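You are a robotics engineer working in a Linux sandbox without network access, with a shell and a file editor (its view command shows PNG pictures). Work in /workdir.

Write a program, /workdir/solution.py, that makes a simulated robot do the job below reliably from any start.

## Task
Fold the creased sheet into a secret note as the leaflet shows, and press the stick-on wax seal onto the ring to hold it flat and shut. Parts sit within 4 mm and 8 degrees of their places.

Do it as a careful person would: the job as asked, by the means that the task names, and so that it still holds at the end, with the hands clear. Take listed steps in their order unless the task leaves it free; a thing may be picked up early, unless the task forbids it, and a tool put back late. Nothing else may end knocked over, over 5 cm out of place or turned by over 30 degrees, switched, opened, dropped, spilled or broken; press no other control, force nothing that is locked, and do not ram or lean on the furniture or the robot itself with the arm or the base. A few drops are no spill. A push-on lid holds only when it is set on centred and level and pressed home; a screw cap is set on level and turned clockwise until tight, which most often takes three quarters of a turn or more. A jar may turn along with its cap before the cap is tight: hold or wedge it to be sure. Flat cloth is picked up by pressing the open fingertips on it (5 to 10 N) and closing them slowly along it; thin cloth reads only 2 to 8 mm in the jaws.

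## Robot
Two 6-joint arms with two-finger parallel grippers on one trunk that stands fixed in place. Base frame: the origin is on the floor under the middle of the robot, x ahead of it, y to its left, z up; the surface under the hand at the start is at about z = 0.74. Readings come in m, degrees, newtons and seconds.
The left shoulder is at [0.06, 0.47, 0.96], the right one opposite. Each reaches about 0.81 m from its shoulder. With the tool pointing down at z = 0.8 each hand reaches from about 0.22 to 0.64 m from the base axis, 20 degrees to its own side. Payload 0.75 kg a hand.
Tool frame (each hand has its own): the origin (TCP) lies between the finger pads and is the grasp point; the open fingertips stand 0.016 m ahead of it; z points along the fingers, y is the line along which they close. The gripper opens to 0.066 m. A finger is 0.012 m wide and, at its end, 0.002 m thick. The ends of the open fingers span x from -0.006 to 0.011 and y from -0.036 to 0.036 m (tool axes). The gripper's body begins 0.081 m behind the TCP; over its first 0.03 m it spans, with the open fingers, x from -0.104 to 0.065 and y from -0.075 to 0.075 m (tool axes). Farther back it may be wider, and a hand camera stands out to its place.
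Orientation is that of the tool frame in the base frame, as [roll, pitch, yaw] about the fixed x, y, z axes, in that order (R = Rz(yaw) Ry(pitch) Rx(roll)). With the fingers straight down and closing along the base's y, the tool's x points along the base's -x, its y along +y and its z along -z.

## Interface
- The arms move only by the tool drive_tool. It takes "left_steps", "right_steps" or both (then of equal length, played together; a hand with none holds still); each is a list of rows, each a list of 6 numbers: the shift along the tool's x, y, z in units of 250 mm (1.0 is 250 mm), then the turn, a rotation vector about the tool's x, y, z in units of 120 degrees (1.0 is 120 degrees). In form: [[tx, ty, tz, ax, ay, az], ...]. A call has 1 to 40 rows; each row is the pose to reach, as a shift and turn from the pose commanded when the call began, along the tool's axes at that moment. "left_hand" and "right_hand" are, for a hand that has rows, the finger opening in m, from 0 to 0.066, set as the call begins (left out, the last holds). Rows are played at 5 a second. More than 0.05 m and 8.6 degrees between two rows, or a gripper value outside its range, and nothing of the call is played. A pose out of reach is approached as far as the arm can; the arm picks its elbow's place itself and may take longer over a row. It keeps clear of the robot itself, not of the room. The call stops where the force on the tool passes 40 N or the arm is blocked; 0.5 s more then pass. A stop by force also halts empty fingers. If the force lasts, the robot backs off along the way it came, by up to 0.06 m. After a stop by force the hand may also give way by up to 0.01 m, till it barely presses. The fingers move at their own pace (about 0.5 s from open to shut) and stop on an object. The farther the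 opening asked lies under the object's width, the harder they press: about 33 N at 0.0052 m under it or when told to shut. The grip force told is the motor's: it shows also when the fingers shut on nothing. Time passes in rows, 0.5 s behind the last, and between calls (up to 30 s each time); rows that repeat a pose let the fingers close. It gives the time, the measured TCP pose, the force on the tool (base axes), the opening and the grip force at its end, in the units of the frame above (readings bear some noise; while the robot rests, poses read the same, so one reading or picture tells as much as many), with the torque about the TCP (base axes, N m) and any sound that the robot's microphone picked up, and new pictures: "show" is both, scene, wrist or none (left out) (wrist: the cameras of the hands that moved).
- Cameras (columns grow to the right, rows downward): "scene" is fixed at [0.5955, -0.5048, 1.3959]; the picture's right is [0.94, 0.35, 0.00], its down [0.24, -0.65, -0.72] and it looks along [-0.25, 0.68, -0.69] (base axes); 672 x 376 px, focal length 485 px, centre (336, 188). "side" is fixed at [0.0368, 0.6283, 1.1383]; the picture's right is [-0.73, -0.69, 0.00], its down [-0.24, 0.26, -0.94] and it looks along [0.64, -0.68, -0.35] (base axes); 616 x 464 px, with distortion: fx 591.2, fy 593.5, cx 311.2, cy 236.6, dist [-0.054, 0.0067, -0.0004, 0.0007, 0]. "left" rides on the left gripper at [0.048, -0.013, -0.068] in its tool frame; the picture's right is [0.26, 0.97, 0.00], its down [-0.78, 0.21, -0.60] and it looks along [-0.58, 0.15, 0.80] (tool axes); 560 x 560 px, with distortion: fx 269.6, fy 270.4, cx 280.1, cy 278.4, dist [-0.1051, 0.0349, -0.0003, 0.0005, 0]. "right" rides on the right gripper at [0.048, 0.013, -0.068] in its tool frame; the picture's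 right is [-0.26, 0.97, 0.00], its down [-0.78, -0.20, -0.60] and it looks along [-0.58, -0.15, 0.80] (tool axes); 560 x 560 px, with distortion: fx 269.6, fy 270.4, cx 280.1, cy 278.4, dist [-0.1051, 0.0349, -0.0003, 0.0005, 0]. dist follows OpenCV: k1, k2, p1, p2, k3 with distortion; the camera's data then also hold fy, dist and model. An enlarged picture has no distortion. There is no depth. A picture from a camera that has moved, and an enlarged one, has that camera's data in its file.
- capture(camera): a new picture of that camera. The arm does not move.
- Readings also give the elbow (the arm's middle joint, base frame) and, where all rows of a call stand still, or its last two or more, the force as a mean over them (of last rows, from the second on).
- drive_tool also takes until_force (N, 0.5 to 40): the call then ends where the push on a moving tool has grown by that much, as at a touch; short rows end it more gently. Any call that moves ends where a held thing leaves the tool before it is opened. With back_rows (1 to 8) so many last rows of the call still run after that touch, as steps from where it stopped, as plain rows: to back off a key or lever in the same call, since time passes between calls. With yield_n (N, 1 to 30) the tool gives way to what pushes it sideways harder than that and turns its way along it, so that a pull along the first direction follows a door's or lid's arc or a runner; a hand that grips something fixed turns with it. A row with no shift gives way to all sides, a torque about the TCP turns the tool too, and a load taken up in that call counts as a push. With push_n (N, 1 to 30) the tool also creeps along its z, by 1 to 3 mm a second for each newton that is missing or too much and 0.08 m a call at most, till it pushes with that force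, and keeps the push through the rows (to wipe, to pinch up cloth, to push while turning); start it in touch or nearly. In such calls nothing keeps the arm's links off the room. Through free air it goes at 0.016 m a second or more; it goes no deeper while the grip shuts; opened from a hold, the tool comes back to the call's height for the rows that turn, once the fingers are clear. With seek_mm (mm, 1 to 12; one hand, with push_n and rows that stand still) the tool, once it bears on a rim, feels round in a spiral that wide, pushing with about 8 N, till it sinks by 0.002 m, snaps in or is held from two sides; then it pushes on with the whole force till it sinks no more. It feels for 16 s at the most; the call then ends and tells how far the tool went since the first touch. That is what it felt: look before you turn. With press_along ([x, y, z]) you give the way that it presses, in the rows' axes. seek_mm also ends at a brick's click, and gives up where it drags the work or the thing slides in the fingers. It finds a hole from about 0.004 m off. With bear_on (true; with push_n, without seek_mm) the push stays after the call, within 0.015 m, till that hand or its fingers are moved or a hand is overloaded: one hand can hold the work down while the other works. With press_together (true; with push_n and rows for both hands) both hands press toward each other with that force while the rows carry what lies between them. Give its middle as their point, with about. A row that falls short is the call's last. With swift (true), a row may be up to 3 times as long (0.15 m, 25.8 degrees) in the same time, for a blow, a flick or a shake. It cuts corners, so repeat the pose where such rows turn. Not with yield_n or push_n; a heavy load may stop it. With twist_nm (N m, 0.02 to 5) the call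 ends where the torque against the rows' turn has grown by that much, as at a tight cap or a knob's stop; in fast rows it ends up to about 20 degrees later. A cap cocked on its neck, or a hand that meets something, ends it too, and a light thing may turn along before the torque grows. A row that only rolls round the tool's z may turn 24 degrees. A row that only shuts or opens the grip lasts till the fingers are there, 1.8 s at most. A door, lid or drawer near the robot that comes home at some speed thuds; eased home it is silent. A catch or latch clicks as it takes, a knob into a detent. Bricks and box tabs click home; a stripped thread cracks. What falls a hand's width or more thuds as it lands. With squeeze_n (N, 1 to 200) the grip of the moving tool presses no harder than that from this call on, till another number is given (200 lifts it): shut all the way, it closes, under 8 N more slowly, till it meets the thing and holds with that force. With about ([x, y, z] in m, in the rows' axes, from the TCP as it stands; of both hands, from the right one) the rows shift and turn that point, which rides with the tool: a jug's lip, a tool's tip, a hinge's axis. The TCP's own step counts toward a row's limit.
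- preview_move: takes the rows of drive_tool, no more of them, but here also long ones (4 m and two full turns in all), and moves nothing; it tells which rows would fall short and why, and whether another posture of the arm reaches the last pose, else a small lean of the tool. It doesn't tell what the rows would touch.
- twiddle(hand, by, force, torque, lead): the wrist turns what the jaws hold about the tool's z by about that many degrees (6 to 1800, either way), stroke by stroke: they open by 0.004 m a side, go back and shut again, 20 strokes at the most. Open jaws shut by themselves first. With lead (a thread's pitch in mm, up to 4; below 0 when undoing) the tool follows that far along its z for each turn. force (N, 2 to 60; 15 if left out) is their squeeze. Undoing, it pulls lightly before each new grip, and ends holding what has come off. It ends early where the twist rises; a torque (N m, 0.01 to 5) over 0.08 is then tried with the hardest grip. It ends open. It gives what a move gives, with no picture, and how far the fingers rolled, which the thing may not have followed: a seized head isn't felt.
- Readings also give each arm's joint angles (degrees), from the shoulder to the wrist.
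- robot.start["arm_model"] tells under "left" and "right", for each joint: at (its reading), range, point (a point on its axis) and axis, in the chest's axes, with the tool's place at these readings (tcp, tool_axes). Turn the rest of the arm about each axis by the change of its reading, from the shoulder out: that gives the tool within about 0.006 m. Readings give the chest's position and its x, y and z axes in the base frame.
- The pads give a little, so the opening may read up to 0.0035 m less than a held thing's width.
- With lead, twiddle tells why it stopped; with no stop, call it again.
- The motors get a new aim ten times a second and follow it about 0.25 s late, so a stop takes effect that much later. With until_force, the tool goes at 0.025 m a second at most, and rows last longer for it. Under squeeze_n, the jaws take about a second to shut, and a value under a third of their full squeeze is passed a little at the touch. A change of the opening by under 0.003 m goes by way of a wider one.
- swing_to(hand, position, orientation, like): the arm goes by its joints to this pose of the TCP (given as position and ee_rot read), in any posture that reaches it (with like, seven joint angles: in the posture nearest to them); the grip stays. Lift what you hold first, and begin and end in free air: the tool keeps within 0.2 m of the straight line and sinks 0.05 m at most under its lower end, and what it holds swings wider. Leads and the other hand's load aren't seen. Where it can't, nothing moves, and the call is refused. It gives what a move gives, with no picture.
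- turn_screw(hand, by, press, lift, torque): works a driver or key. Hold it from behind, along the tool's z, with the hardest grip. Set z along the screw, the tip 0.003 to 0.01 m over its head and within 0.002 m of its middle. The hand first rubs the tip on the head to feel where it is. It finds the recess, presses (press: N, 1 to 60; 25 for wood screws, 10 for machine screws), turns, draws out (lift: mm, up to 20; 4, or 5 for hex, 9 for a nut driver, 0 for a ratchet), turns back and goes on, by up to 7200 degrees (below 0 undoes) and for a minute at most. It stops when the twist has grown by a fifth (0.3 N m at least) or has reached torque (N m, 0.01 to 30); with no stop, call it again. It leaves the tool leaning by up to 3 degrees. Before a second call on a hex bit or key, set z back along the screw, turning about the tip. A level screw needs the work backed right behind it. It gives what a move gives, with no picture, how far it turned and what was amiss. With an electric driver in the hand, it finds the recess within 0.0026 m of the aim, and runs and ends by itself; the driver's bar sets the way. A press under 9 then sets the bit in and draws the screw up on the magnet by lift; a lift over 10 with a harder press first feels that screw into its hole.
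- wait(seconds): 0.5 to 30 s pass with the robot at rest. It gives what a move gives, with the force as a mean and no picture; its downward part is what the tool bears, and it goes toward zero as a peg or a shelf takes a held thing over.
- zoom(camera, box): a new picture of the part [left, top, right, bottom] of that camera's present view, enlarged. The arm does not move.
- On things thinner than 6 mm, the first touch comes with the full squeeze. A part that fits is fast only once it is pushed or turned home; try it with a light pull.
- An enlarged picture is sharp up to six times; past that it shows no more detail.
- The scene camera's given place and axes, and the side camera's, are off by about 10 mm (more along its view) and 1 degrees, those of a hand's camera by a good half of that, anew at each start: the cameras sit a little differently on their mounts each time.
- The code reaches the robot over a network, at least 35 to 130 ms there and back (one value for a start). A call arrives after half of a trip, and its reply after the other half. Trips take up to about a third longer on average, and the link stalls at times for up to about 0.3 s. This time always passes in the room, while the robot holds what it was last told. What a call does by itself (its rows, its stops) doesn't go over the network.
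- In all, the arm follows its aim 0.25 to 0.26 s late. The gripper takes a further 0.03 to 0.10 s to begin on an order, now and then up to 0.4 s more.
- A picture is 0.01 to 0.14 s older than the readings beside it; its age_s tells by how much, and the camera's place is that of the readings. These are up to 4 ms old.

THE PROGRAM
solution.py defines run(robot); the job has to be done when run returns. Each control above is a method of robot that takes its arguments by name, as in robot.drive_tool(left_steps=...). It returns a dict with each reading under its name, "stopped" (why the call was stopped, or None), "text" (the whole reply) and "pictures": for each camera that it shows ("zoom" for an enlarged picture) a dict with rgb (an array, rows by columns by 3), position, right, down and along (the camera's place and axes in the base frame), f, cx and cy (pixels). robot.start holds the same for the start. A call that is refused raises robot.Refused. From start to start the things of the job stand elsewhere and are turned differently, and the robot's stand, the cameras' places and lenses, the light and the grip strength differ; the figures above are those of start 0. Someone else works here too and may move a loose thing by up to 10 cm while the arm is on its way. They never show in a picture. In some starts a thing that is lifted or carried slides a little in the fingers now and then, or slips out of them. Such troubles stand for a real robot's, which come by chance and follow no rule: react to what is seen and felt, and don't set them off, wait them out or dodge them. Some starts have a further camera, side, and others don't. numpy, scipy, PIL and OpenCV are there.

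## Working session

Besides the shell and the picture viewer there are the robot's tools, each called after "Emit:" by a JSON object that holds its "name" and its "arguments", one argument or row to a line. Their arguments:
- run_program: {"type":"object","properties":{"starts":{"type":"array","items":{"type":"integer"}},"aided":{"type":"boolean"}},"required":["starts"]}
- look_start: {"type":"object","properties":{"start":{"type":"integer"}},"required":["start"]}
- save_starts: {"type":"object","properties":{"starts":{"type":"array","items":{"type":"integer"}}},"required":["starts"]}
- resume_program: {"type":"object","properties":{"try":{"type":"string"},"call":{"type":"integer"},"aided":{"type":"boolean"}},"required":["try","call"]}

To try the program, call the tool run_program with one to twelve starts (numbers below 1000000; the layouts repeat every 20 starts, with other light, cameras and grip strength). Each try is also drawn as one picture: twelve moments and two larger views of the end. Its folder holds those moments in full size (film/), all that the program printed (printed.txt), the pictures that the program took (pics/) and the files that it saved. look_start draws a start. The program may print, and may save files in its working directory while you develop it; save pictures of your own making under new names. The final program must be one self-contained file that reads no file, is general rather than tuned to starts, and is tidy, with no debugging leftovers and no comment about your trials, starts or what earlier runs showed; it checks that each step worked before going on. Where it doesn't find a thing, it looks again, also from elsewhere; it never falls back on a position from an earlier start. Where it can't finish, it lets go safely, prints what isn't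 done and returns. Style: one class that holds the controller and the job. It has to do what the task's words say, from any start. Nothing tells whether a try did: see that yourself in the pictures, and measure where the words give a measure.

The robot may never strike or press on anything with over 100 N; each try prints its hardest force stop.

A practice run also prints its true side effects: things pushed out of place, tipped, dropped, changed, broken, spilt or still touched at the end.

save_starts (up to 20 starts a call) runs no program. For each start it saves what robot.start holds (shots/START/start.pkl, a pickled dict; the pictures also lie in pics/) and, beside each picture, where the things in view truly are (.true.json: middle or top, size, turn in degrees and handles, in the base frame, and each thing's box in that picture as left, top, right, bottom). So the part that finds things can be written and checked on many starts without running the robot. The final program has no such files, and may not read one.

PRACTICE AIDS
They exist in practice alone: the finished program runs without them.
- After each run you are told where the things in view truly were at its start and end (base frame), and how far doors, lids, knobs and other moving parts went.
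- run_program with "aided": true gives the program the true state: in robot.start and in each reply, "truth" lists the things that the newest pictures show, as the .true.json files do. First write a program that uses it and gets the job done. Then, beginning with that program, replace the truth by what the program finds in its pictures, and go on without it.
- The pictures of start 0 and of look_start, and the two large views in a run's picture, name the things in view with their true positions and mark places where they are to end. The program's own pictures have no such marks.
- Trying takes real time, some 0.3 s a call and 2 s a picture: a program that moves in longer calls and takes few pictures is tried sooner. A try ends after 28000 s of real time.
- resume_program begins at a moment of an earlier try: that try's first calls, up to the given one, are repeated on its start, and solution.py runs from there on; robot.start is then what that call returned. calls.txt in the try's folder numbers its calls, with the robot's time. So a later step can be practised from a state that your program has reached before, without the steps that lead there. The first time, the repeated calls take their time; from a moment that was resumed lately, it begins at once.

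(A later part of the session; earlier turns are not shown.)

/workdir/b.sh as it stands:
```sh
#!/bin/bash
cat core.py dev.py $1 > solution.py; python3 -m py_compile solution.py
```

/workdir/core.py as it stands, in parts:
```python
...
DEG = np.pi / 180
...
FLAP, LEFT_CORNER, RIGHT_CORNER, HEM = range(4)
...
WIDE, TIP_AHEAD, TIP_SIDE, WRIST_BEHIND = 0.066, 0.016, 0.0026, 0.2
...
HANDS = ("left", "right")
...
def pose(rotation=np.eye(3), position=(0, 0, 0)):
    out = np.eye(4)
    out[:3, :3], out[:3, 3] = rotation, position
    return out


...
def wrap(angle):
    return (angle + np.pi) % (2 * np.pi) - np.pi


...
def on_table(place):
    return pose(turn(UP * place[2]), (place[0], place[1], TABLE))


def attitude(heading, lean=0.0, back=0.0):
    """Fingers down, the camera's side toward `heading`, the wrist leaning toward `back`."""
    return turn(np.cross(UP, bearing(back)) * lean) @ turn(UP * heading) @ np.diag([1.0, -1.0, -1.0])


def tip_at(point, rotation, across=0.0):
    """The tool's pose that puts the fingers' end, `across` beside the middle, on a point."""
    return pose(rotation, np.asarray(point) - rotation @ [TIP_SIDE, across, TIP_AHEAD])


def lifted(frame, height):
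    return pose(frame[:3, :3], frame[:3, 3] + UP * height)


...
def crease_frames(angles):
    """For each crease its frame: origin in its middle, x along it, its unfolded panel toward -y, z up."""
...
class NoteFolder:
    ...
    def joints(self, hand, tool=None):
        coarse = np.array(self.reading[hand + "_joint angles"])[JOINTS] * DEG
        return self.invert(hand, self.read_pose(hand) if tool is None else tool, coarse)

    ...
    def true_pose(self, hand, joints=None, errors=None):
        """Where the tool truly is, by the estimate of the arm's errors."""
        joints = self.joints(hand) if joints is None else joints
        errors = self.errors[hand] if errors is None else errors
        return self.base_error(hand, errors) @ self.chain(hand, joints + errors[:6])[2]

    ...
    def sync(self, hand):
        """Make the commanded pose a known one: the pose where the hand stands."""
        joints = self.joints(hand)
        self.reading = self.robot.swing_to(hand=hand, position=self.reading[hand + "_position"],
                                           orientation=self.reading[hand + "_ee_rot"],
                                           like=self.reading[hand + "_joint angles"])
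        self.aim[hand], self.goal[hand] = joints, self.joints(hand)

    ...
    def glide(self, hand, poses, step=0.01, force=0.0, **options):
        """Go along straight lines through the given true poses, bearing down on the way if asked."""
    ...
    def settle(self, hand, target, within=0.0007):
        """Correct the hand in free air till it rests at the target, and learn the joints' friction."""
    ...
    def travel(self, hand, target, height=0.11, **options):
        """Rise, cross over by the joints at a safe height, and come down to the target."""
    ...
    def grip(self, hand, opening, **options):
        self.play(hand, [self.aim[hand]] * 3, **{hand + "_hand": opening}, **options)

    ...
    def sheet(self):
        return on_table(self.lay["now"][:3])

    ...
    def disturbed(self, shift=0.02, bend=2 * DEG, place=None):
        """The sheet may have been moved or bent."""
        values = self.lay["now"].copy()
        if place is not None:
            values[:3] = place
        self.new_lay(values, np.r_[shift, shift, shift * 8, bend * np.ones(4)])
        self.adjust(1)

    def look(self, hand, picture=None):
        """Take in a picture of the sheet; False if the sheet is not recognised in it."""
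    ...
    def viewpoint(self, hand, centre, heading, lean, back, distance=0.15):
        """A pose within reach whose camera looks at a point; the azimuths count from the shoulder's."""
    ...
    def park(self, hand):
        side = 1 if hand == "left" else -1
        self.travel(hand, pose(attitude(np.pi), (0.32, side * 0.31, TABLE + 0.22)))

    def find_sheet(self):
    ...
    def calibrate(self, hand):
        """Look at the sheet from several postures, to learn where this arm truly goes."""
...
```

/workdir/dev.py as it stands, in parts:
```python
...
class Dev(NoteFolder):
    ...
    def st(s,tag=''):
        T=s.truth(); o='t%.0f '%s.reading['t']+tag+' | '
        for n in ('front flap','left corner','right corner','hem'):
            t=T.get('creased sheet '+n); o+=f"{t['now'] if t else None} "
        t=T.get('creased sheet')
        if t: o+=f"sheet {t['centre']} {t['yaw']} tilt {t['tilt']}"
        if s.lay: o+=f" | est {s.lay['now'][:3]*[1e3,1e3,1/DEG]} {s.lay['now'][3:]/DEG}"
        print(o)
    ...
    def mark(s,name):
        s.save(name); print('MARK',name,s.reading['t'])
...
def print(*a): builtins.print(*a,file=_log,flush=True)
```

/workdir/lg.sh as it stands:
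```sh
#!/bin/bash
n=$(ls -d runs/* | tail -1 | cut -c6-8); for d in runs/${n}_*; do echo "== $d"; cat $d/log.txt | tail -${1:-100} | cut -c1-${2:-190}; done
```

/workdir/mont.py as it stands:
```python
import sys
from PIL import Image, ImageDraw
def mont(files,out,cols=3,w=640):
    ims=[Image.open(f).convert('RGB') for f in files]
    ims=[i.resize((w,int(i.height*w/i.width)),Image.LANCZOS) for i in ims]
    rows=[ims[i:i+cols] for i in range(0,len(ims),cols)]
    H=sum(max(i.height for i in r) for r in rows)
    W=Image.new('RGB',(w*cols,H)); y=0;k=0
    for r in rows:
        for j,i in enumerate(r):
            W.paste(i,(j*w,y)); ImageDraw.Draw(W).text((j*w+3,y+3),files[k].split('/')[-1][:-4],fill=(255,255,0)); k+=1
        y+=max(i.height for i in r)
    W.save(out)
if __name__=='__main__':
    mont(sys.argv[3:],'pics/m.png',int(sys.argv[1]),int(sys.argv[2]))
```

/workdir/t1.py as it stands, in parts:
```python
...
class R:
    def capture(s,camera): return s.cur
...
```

```bash
cd /workdir
cat >> core.py <<'E'

    def crease(self, fold):
        return self.sheet() @ crease_frames(self.lay["now"][3:])[fold]


def at_crease(along, radius, angle, lean, facing, opening=0.0):
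    """In a crease's frame, the tool's pose with its outer finger's end on an arc round the crease."""
    point = (along, -radius * np.cos(angle), radius * np.sin(angle))
    return tip_at(point, attitude(0 if facing > 0 else np.pi, lean, -np.pi / 2), facing * opening / 2)
E
cat > ex1.py <<'E'
def snap(f,*cams):
    for c in cams: f.robot.capture(camera=c)
def run(robot):
    f=Dev(robot)
    for h in HANDS: f.sync(h)
    f.park('right'); f.find_sheet(); f.calibrate('left'); f.st('cal'); f.park('left'); f.calibrate('right'); f.park('right'); f.mark('cal')
    h='left'; yaw=f.lay['now'][2]; fold=FLAP if abs(wrap(yaw+np.pi/2))<0.5 else HEM
    C=f.crease(fold); r=0.044 if fold==FLAP else 0.037
    out=np.arctan2(-C[1,1],-C[0,1]); spin=wrap(-yaw)
    facing=min((1,-1),key=lambda s:abs(wrap(out+s*np.pi/2+spin/2-128*DEG)))
    P=lambda a,up=0:lifted(at_crease(0,r,a*DEG,(90-a)*DEG,facing),up)
    T=C@P(45); T0=C@pose(position=(0,-0.03,0))@P(45)
    f.travel(h,lifted(T0,0.0)); print(f.settle(h,T0,0.0015),f.joints(h)/DEG); f.glide(h,[T],0.005); f.st('in'); snap(f,h,'scene')
    f.grip(h,0); f.st('shut'); print(f.reading['left_gripper_width'],f.reading['left_grasp_force']); snap(f,h,'scene')
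    goal=np.array([0.37,0.10 if fold==FLAP else 0.17,yaw+spin]); start=f.lay['now'][:3].copy(); rel=np.linalg.inv(f.sheet())@C
    a,up=(90,0.004) if fold==FLAP else (65,0.025)
    f.glide(h,[C@P(b,up*(b-45)/(a-45)) for b in np.linspace(45,a,5)[1:]],0.008); f.st('up'); snap(f,h,'scene')
    for t in ((.25,.5),(.75,1)):
        f.glide(h,[on_table(start+(goal-start)*k)@rel@P(a,up) for k in t],0.01); f.st('carry')
    C=on_table(goal)@rel
    if fold==HEM: f.glide(h,[C@P(50,0.002)],0.008)
    snap(f,h,'scene'); f.grip(h,WIDE); f.st('open')
    if fold==HEM: f.glide(h,[C@pose(position=(0,-0.03,0))@P(50,0.002)],0.008)
    f.glide(h,[lifted(f.true_pose(h),0.06)]); f.disturbed(0.02,0.3,goal); f.travel(h,f.viewpoint(h,f.sheet()[:3,3],50,0,0)); f.look(h); f.st('after'); f.mark('turned')
E
./b.sh ex1.py
```

```text
(no output)
```

Emit:
{"name": "run_program", "arguments": {
  "starts": [9,12],
  "aided": true
}}

```text
start 9: the program ran to its end; ended at 96 s after 59 calls; force stops 0; side effects: none; picture: runs/019_start9/film.png
truly, at the start (base frame, m): creased sheet middle [0.424, 0.106, 0.74], turned -24.0 degrees; stick-on wax seal middle [0.434, -0.175, 0.787], turned -71.0 degrees; creased sheet left corner middle [0.279, 0.069, 0.751], turned to -16.0 degrees (shut -180.0, open 0.0); creased sheet front flap middle [0.392, 0.036, 0.75], turned to 17.8 degrees (shut 180.0, open 0.0); creased sheet hem middle [0.453, 0.171, 0.749], turned to 19.9 degrees (shut 180.0, open 0.0); seal holder middle [0.464, -0.165, 0.762], turned -71.0 degrees; grooved post middle [0.365, -0.365, 0.785], turned 0.0 degrees; creased sheet right corner middle [0.492, -0.027, 0.751], turned to -16.0 degrees (shut -180.0, open 0.0); grooved post middle [0.43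, -0.365, 0.785], turned 180.0 degrees; grooved post middle [0.365, -0.43, 0.785], turned -90.0 degrees; grooved post middle [0.43, -0.43, 0.785], turned -90.0 degrees
truly, at the end (base frame, m): creased sheet middle [0.367, 0.169, 0.74], turned 0.0 degrees; stick-on wax seal middle [0.434, -0.175, 0.787], turned -71.0 degrees; creased sheet hem middle [0.367, 0.239, 0.752], turned to 26.1 degrees (shut 180.0, open 0.0); creased sheet front flap middle [0.367, 0.093, 0.75], turned to 18.4 degrees (shut 180.0, open 0.0); grooved post middle [0.365, -0.365, 0.785], turned 0.0 degrees; creased sheet right corner middle [0.484, 0.076, 0.752], turned to -14.2 degrees (shut -180.0, open 0.0); grooved post middle [0.43, -0.365, 0.785], turned 180.0 degrees; grooved post middle [0.365, -0.43, 0.785], turned -90.0 degrees; creased sheet left corner middle [0.25, 0.076, 0.752], turned to -14.3 degrees (shut -180.0, open 0.0); grooved post middle [0.43, -0.43, 0.785], turned -90.0 degrees; seal holder middle [0.464, -0.165, 0.762], turned -71.0 degrees; post box roof middle [0.56, -0.395, 0.765], turned -90.0 degrees; post box base middle [0.485, -0.57, 0.75], turned -90.0 degrees; leaflet middle [0.804, -0.007, 0.873], turned -94.0 degrees
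truly, parts that move: creased sheet left corner turns from -180 (shut) to 0 (open) degrees: -16 at the start, -16.2 to -10 on the way, -14.3 at the end; creased sheet front flap turns from 180 (shut) to 0 (open) degrees: 17.8 at the start, 16.6 to 21.3 on the way, 18.4 at the end; creased sheet hem turns from 180 (shut) to 0 (open) degrees: 19.9 at the start, 19.9 to 50.9 on the way, 26.1 at the end; creased sheet right corner turns from -180 (shut) to 0 (open) degrees: -16 at the start, -16.2 to -9.8 on the way, -14.2 at the end

start 12: the program ran to its end; ended at 95 s after 54 calls; force stops 0; side effects: none; picture: runs/019_start12/film.png
truly, at the start (base frame, m): creased sheet middle [0.467, 0.042, 0.74], turned -92.0 degrees; stick-on wax seal middle [0.343, -0.218, 0.787], turned -90.0 degrees; seal holder middle [0.375, -0.217, 0.762], turned -90.0 degrees; creased sheet left corner middle [0.379, 0.163, 0.751], turned to -16.0 degrees (shut -180.0, open 0.0); creased sheet front flap middle [0.391, 0.045, 0.75], turned to 17.9 degrees (shut 180.0, open 0.0); grooved post middle [0.38, -0.415, 0.785], turned -180.0 degrees; grooved post middle [0.315, -0.415, 0.785], turned 0.0 degrees; creased sheet right corner middle [0.37, -0.072, 0.751], turned to -16.0 degrees (shut -180.0, open 0.0); creased sheet hem middle [0.539, 0.039, 0.749], turned to 20.0 degrees (shut 180.0, open 0.0); grooved post middle [0.38, -0.48, 0.785], turned -90.0 degrees; grooved post middle [0.315, -0.48, 0.785], turned -90.0 degrees; post box roof middle [0.51, -0.445, 0.765], turned -90.0 degrees; leaflet middle [0.706, 0.005, 0.873], turned -89.0 degrees
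truly, at the end (base frame, m): creased sheet middle [0.373, 0.119, 0.74], turned -1.0 degrees; stick-on wax seal middle [0.343, -0.218, 0.787], turned -90.0 degrees; creased sheet front flap middle [0.372, 0.053, 0.764], turned to 49.1 degrees (shut 180.0, open 0.0); creased sheet right corner middle [0.489, 0.036, 0.773], turned to -16.0 degrees (shut -180.0, open 0.0); creased sheet hem middle [0.375, 0.191, 0.749], turned to 19.1 degrees (shut 180.0, open 0.0); creased sheet left corner middle [0.254, 0.041, 0.773], turned to -16.0 degrees (shut -180.0, open 0.0); grooved post middle [0.315, -0.415, 0.785], turned 0.0 degrees; grooved post middle [0.38, -0.415, 0.785], turned -180.0 degrees; seal holder middle [0.375, -0.217, 0.762], turned -90.0 degrees; grooved post middle [0.315, -0.48, 0.785], turned -90.0 degrees; grooved post middle [0.38, -0.48, 0.785], turned -90.0 degrees; post box roof middle [0.51, -0.445, 0.765], turned -90.0 degrees; leaflet middle [0.706, 0.005, 0.873], turned -89.0 degrees; post box base middle [0.435, -0.62, 0.75], turned -90.0 degrees
truly, parts that move: creased sheet left corner turns from -180 (shut) to 0 (open) degrees: -16 at the start, -16 to -16 on the way, -16 at the end; creased sheet front flap turns from 180 (shut) to 0 (open) degrees: 17.9 at the start, 17.9 to 91 on the way, 49.1 at the end; creased sheet right corner turns from -180 (shut) to 0 (open) degrees: -16 at the start, -16 to -16 on the way, -16 at the end; creased sheet hem turns from 180 (shut) to 0 (open) degrees: 20 at the start, 19.1 to 20 on the way, 19.1 at the end
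```

```bash
cd /workdir; ./lg.sh 13; python3 mont.py 4 420 $(ls runs/019_start9/pics/*.png | tail -9 | head -8) $(ls runs/019_start12/pics/*.png | tail -9 | head -8)
```

```text
== runs/019_start12
  look right n 187 share 0.99 miss 0.06 strain 3.2 dtip [0.43 0.48 0.13]  [57. 40. 64. -6. 66. -7.]
MARK cal 68.0
0.0013151721516890516 [ 70.82  41.37  95.7  -66.25  46.71  26.05]
t76 in | 17.9 -16.0 -16.0 20.0 sheet [0.467, 0.042, 0.74] -92.0 tilt 0 | est [465.95  35.55 267.37] [17.87 16.15 16.16 20.02]
t78 shut | 38.6 -16.0 -16.0 19.1 sheet [0.48, 0.041, 0.74] -92.0 tilt 0 | est [465.95  35.55 267.37] [17.87 16.15 16.16 20.02]
0.0002 28.0
t82 up | 88.9 -16.0 -16.0 19.1 sheet [0.472, 0.043, 0.74] -92.0 tilt 0 | est [465.95  35.55 267.37] [17.87 16.15 16.16 20.02]
t85 carry | 90.0 -16.0 -16.0 19.1 sheet [0.42, 0.07, 0.74] -48.0 tilt 0 | est [465.95  35.55 267.37] [17.87 16.15 16.16 20.02]
t88 carry | 91.0 -16.0 -16.0 19.1 sheet [0.373, 0.1, 0.74] -3.0 tilt 0 | est [465.95  35.55 267.37] [17.87 16.15 16.16 20.02]
t91 open | 49.1 -16.0 -16.0 19.1 sheet [0.373, 0.119, 0.74] -1.0 tilt 0 | est [465.95  35.55 267.37] [17.87 16.15 16.16 20.02]
  look left n 138 share 0.99 miss 0.07 strain 37.1 dtip [ -3.68 -12.44   0.19]  [48. 32. 76. -1. 73. 46.]
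t95 after | 49.1 -16.0 -16.0 19.1 sheet [0.373, 0.119, 0.74] -1.0 tilt 0 | est [374.19 112.11 358.26] [52.89 16.15 22.75 18.51]
MARK turned 94.6
== runs/019_start9
  look right n 197 share 0.96 miss 0.07 strain 1.7 dtip [ 0.11 -0.11 -0.  ]  [63. 41. 62. -7. 67. -4.]
MARK cal 68.2
0.0009350814560363393 [ 16.81  48.4   82.55  47.19  67.61 -36.39]
t78 in | 17.8 -16.0 -16.0 19.9 sheet [0.424, 0.106, 0.74] -24.0 tilt 0 | est [423.03 100.71 -24.51] [17.82 16.32 16.35 20.02]
t80 shut | 16.6 -16.2 -16.2 44.3 sheet [0.423, 0.102, 0.74] -24.0 tilt 0 | est [423.03 100.71 -24.51] [17.82 16.32 16.35 20.02]
0.0 31.2
t82 up | 20.8 -10.0 -10.4 50.5 sheet [0.425, 0.104, 0.752] -24.0 tilt 14 | est [423.03 100.71 -24.51] [17.82 16.32 16.35 20.02]
t84 carry | 21.2 -11.1 -11.1 50.9 sheet [0.399, 0.14, 0.752] -12.0 tilt 14 | est [423.03 100.71 -24.51] [17.82 16.32 16.35 20.02]
t86 carry | 21.3 -12.1 -9.8 49.8 sheet [0.371, 0.174, 0.752] 1.0 tilt 15 | est [423.03 100.71 -24.51] [17.82 16.32 16.35 20.02]
t90 open | 18.4 -14.3 -14.2 26.1 sheet [0.367, 0.169, 0.74] 0.0 tilt 0 | est [423.03 100.71 -24.51] [17.82 16.32 16.35 20.02]
  look left n 127 share 0.98 miss 0.07 strain 0.4 dtip [ 2.87  6.25 -0.03]  [43. 23. 92. -2. 65. 48.]
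t96 after | 18.4 -14.3 -14.2 26.1 sheet [0.367, 0.169, 0.74] 0.0 tilt 0 | est [367.19 164.22  -0.31] [18.46 16.32 14.46 25.99]
MARK turned 96.3
```

View /workdir/pics/m.png

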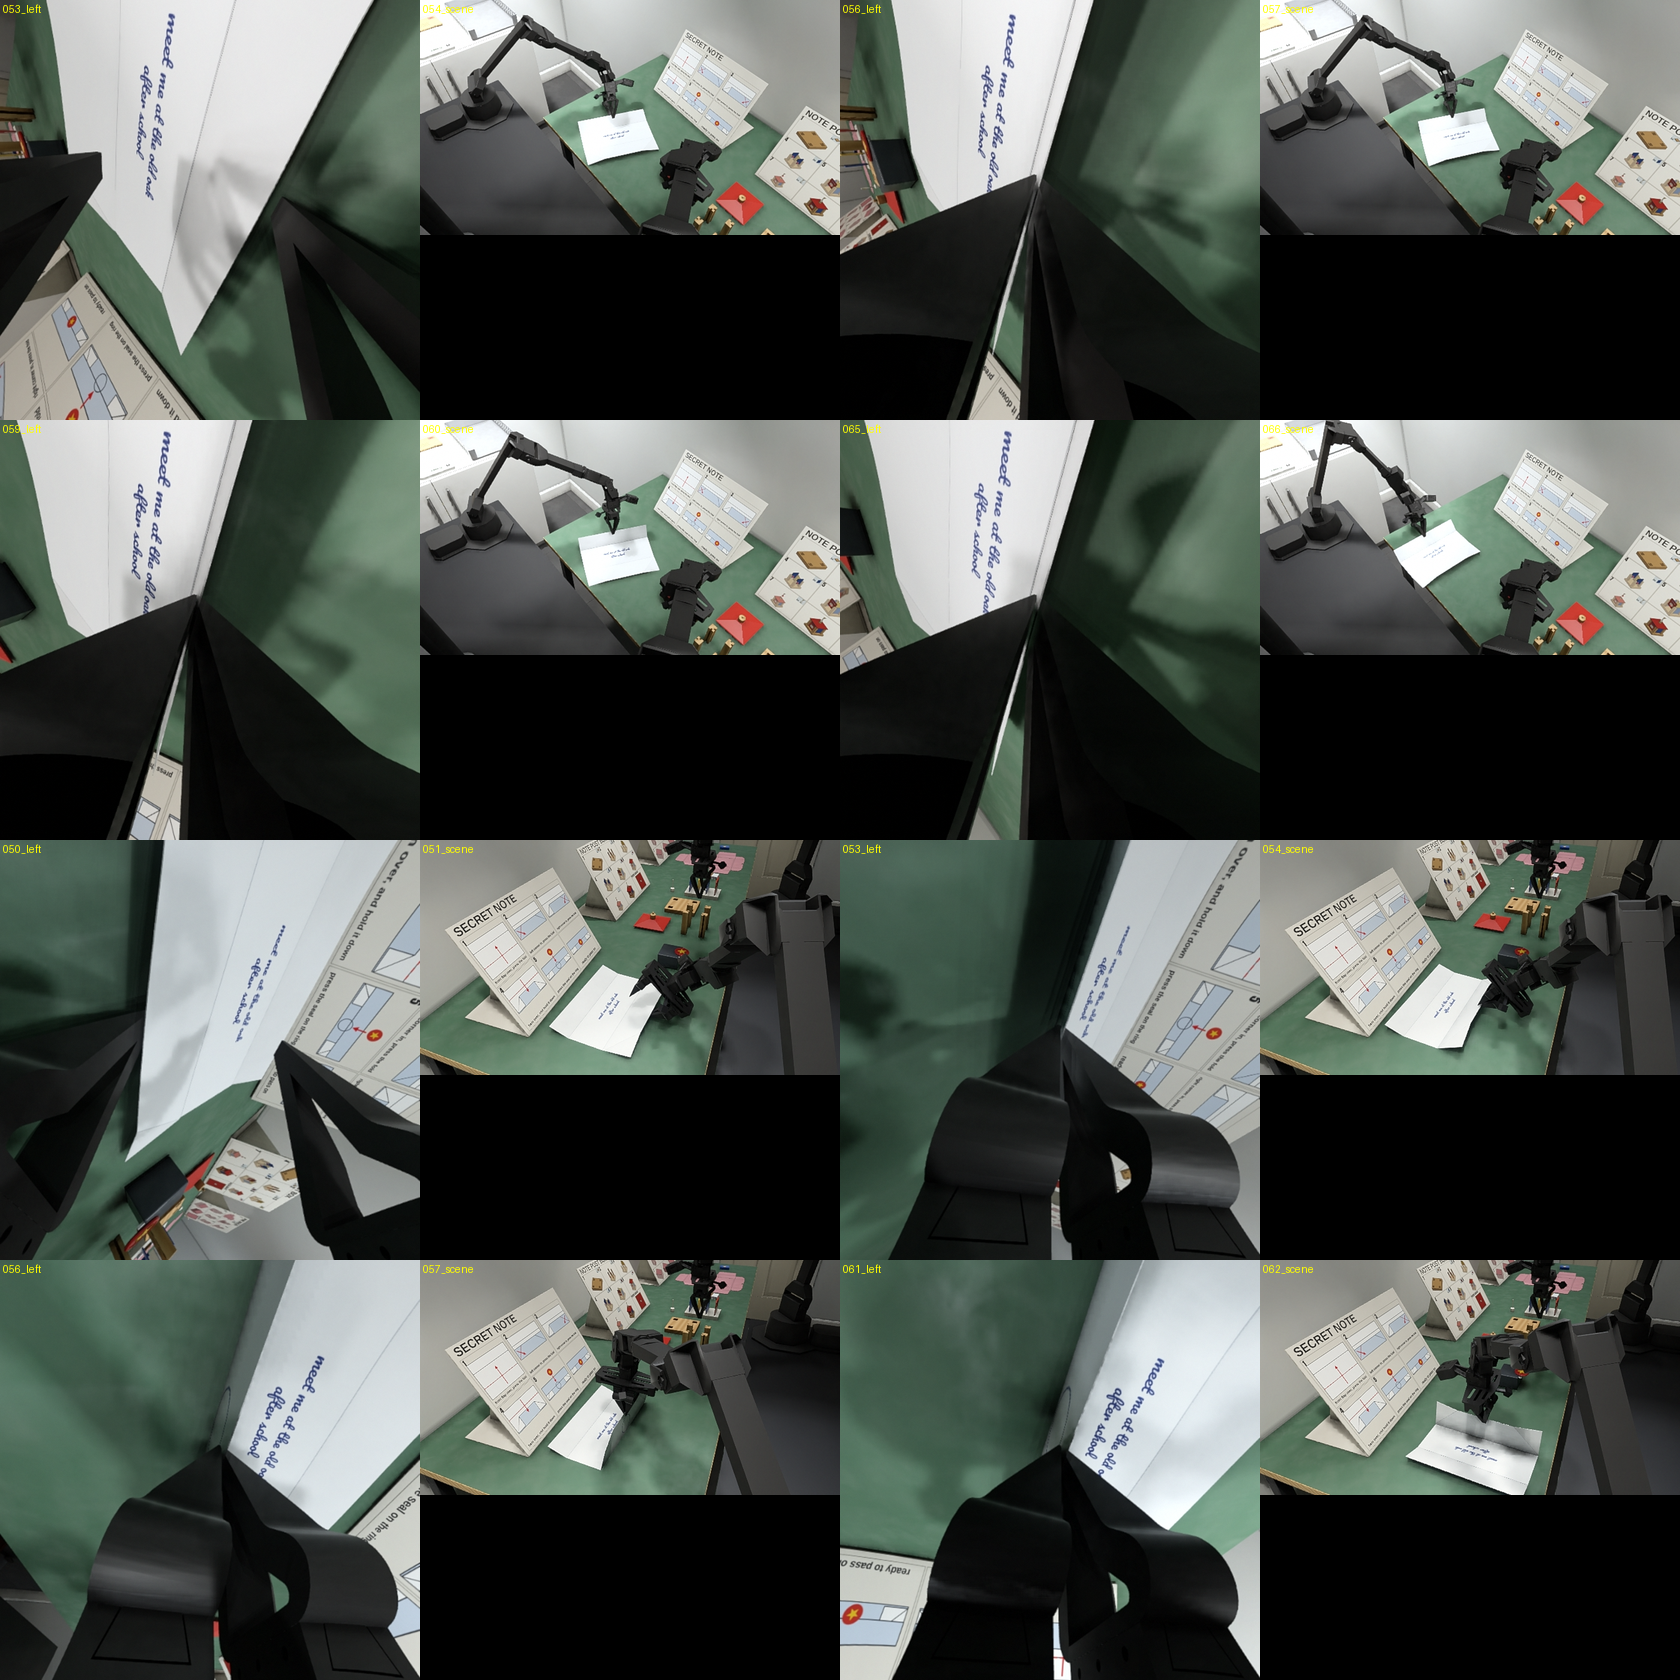

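```bash
cd /workdir && ls && wc -l core.py dev.py ex1.py
```

```text
__pycache__
b.sh
core.py
dev.py
ex1.py
last.sh
lg.sh
mont.py
old
pics
plt.py
runs
shots
solution.py
start0
t1.py
t2.py
top.py
  649 core.py
   33 dev.py
   24 ex1.py
  706 total
```

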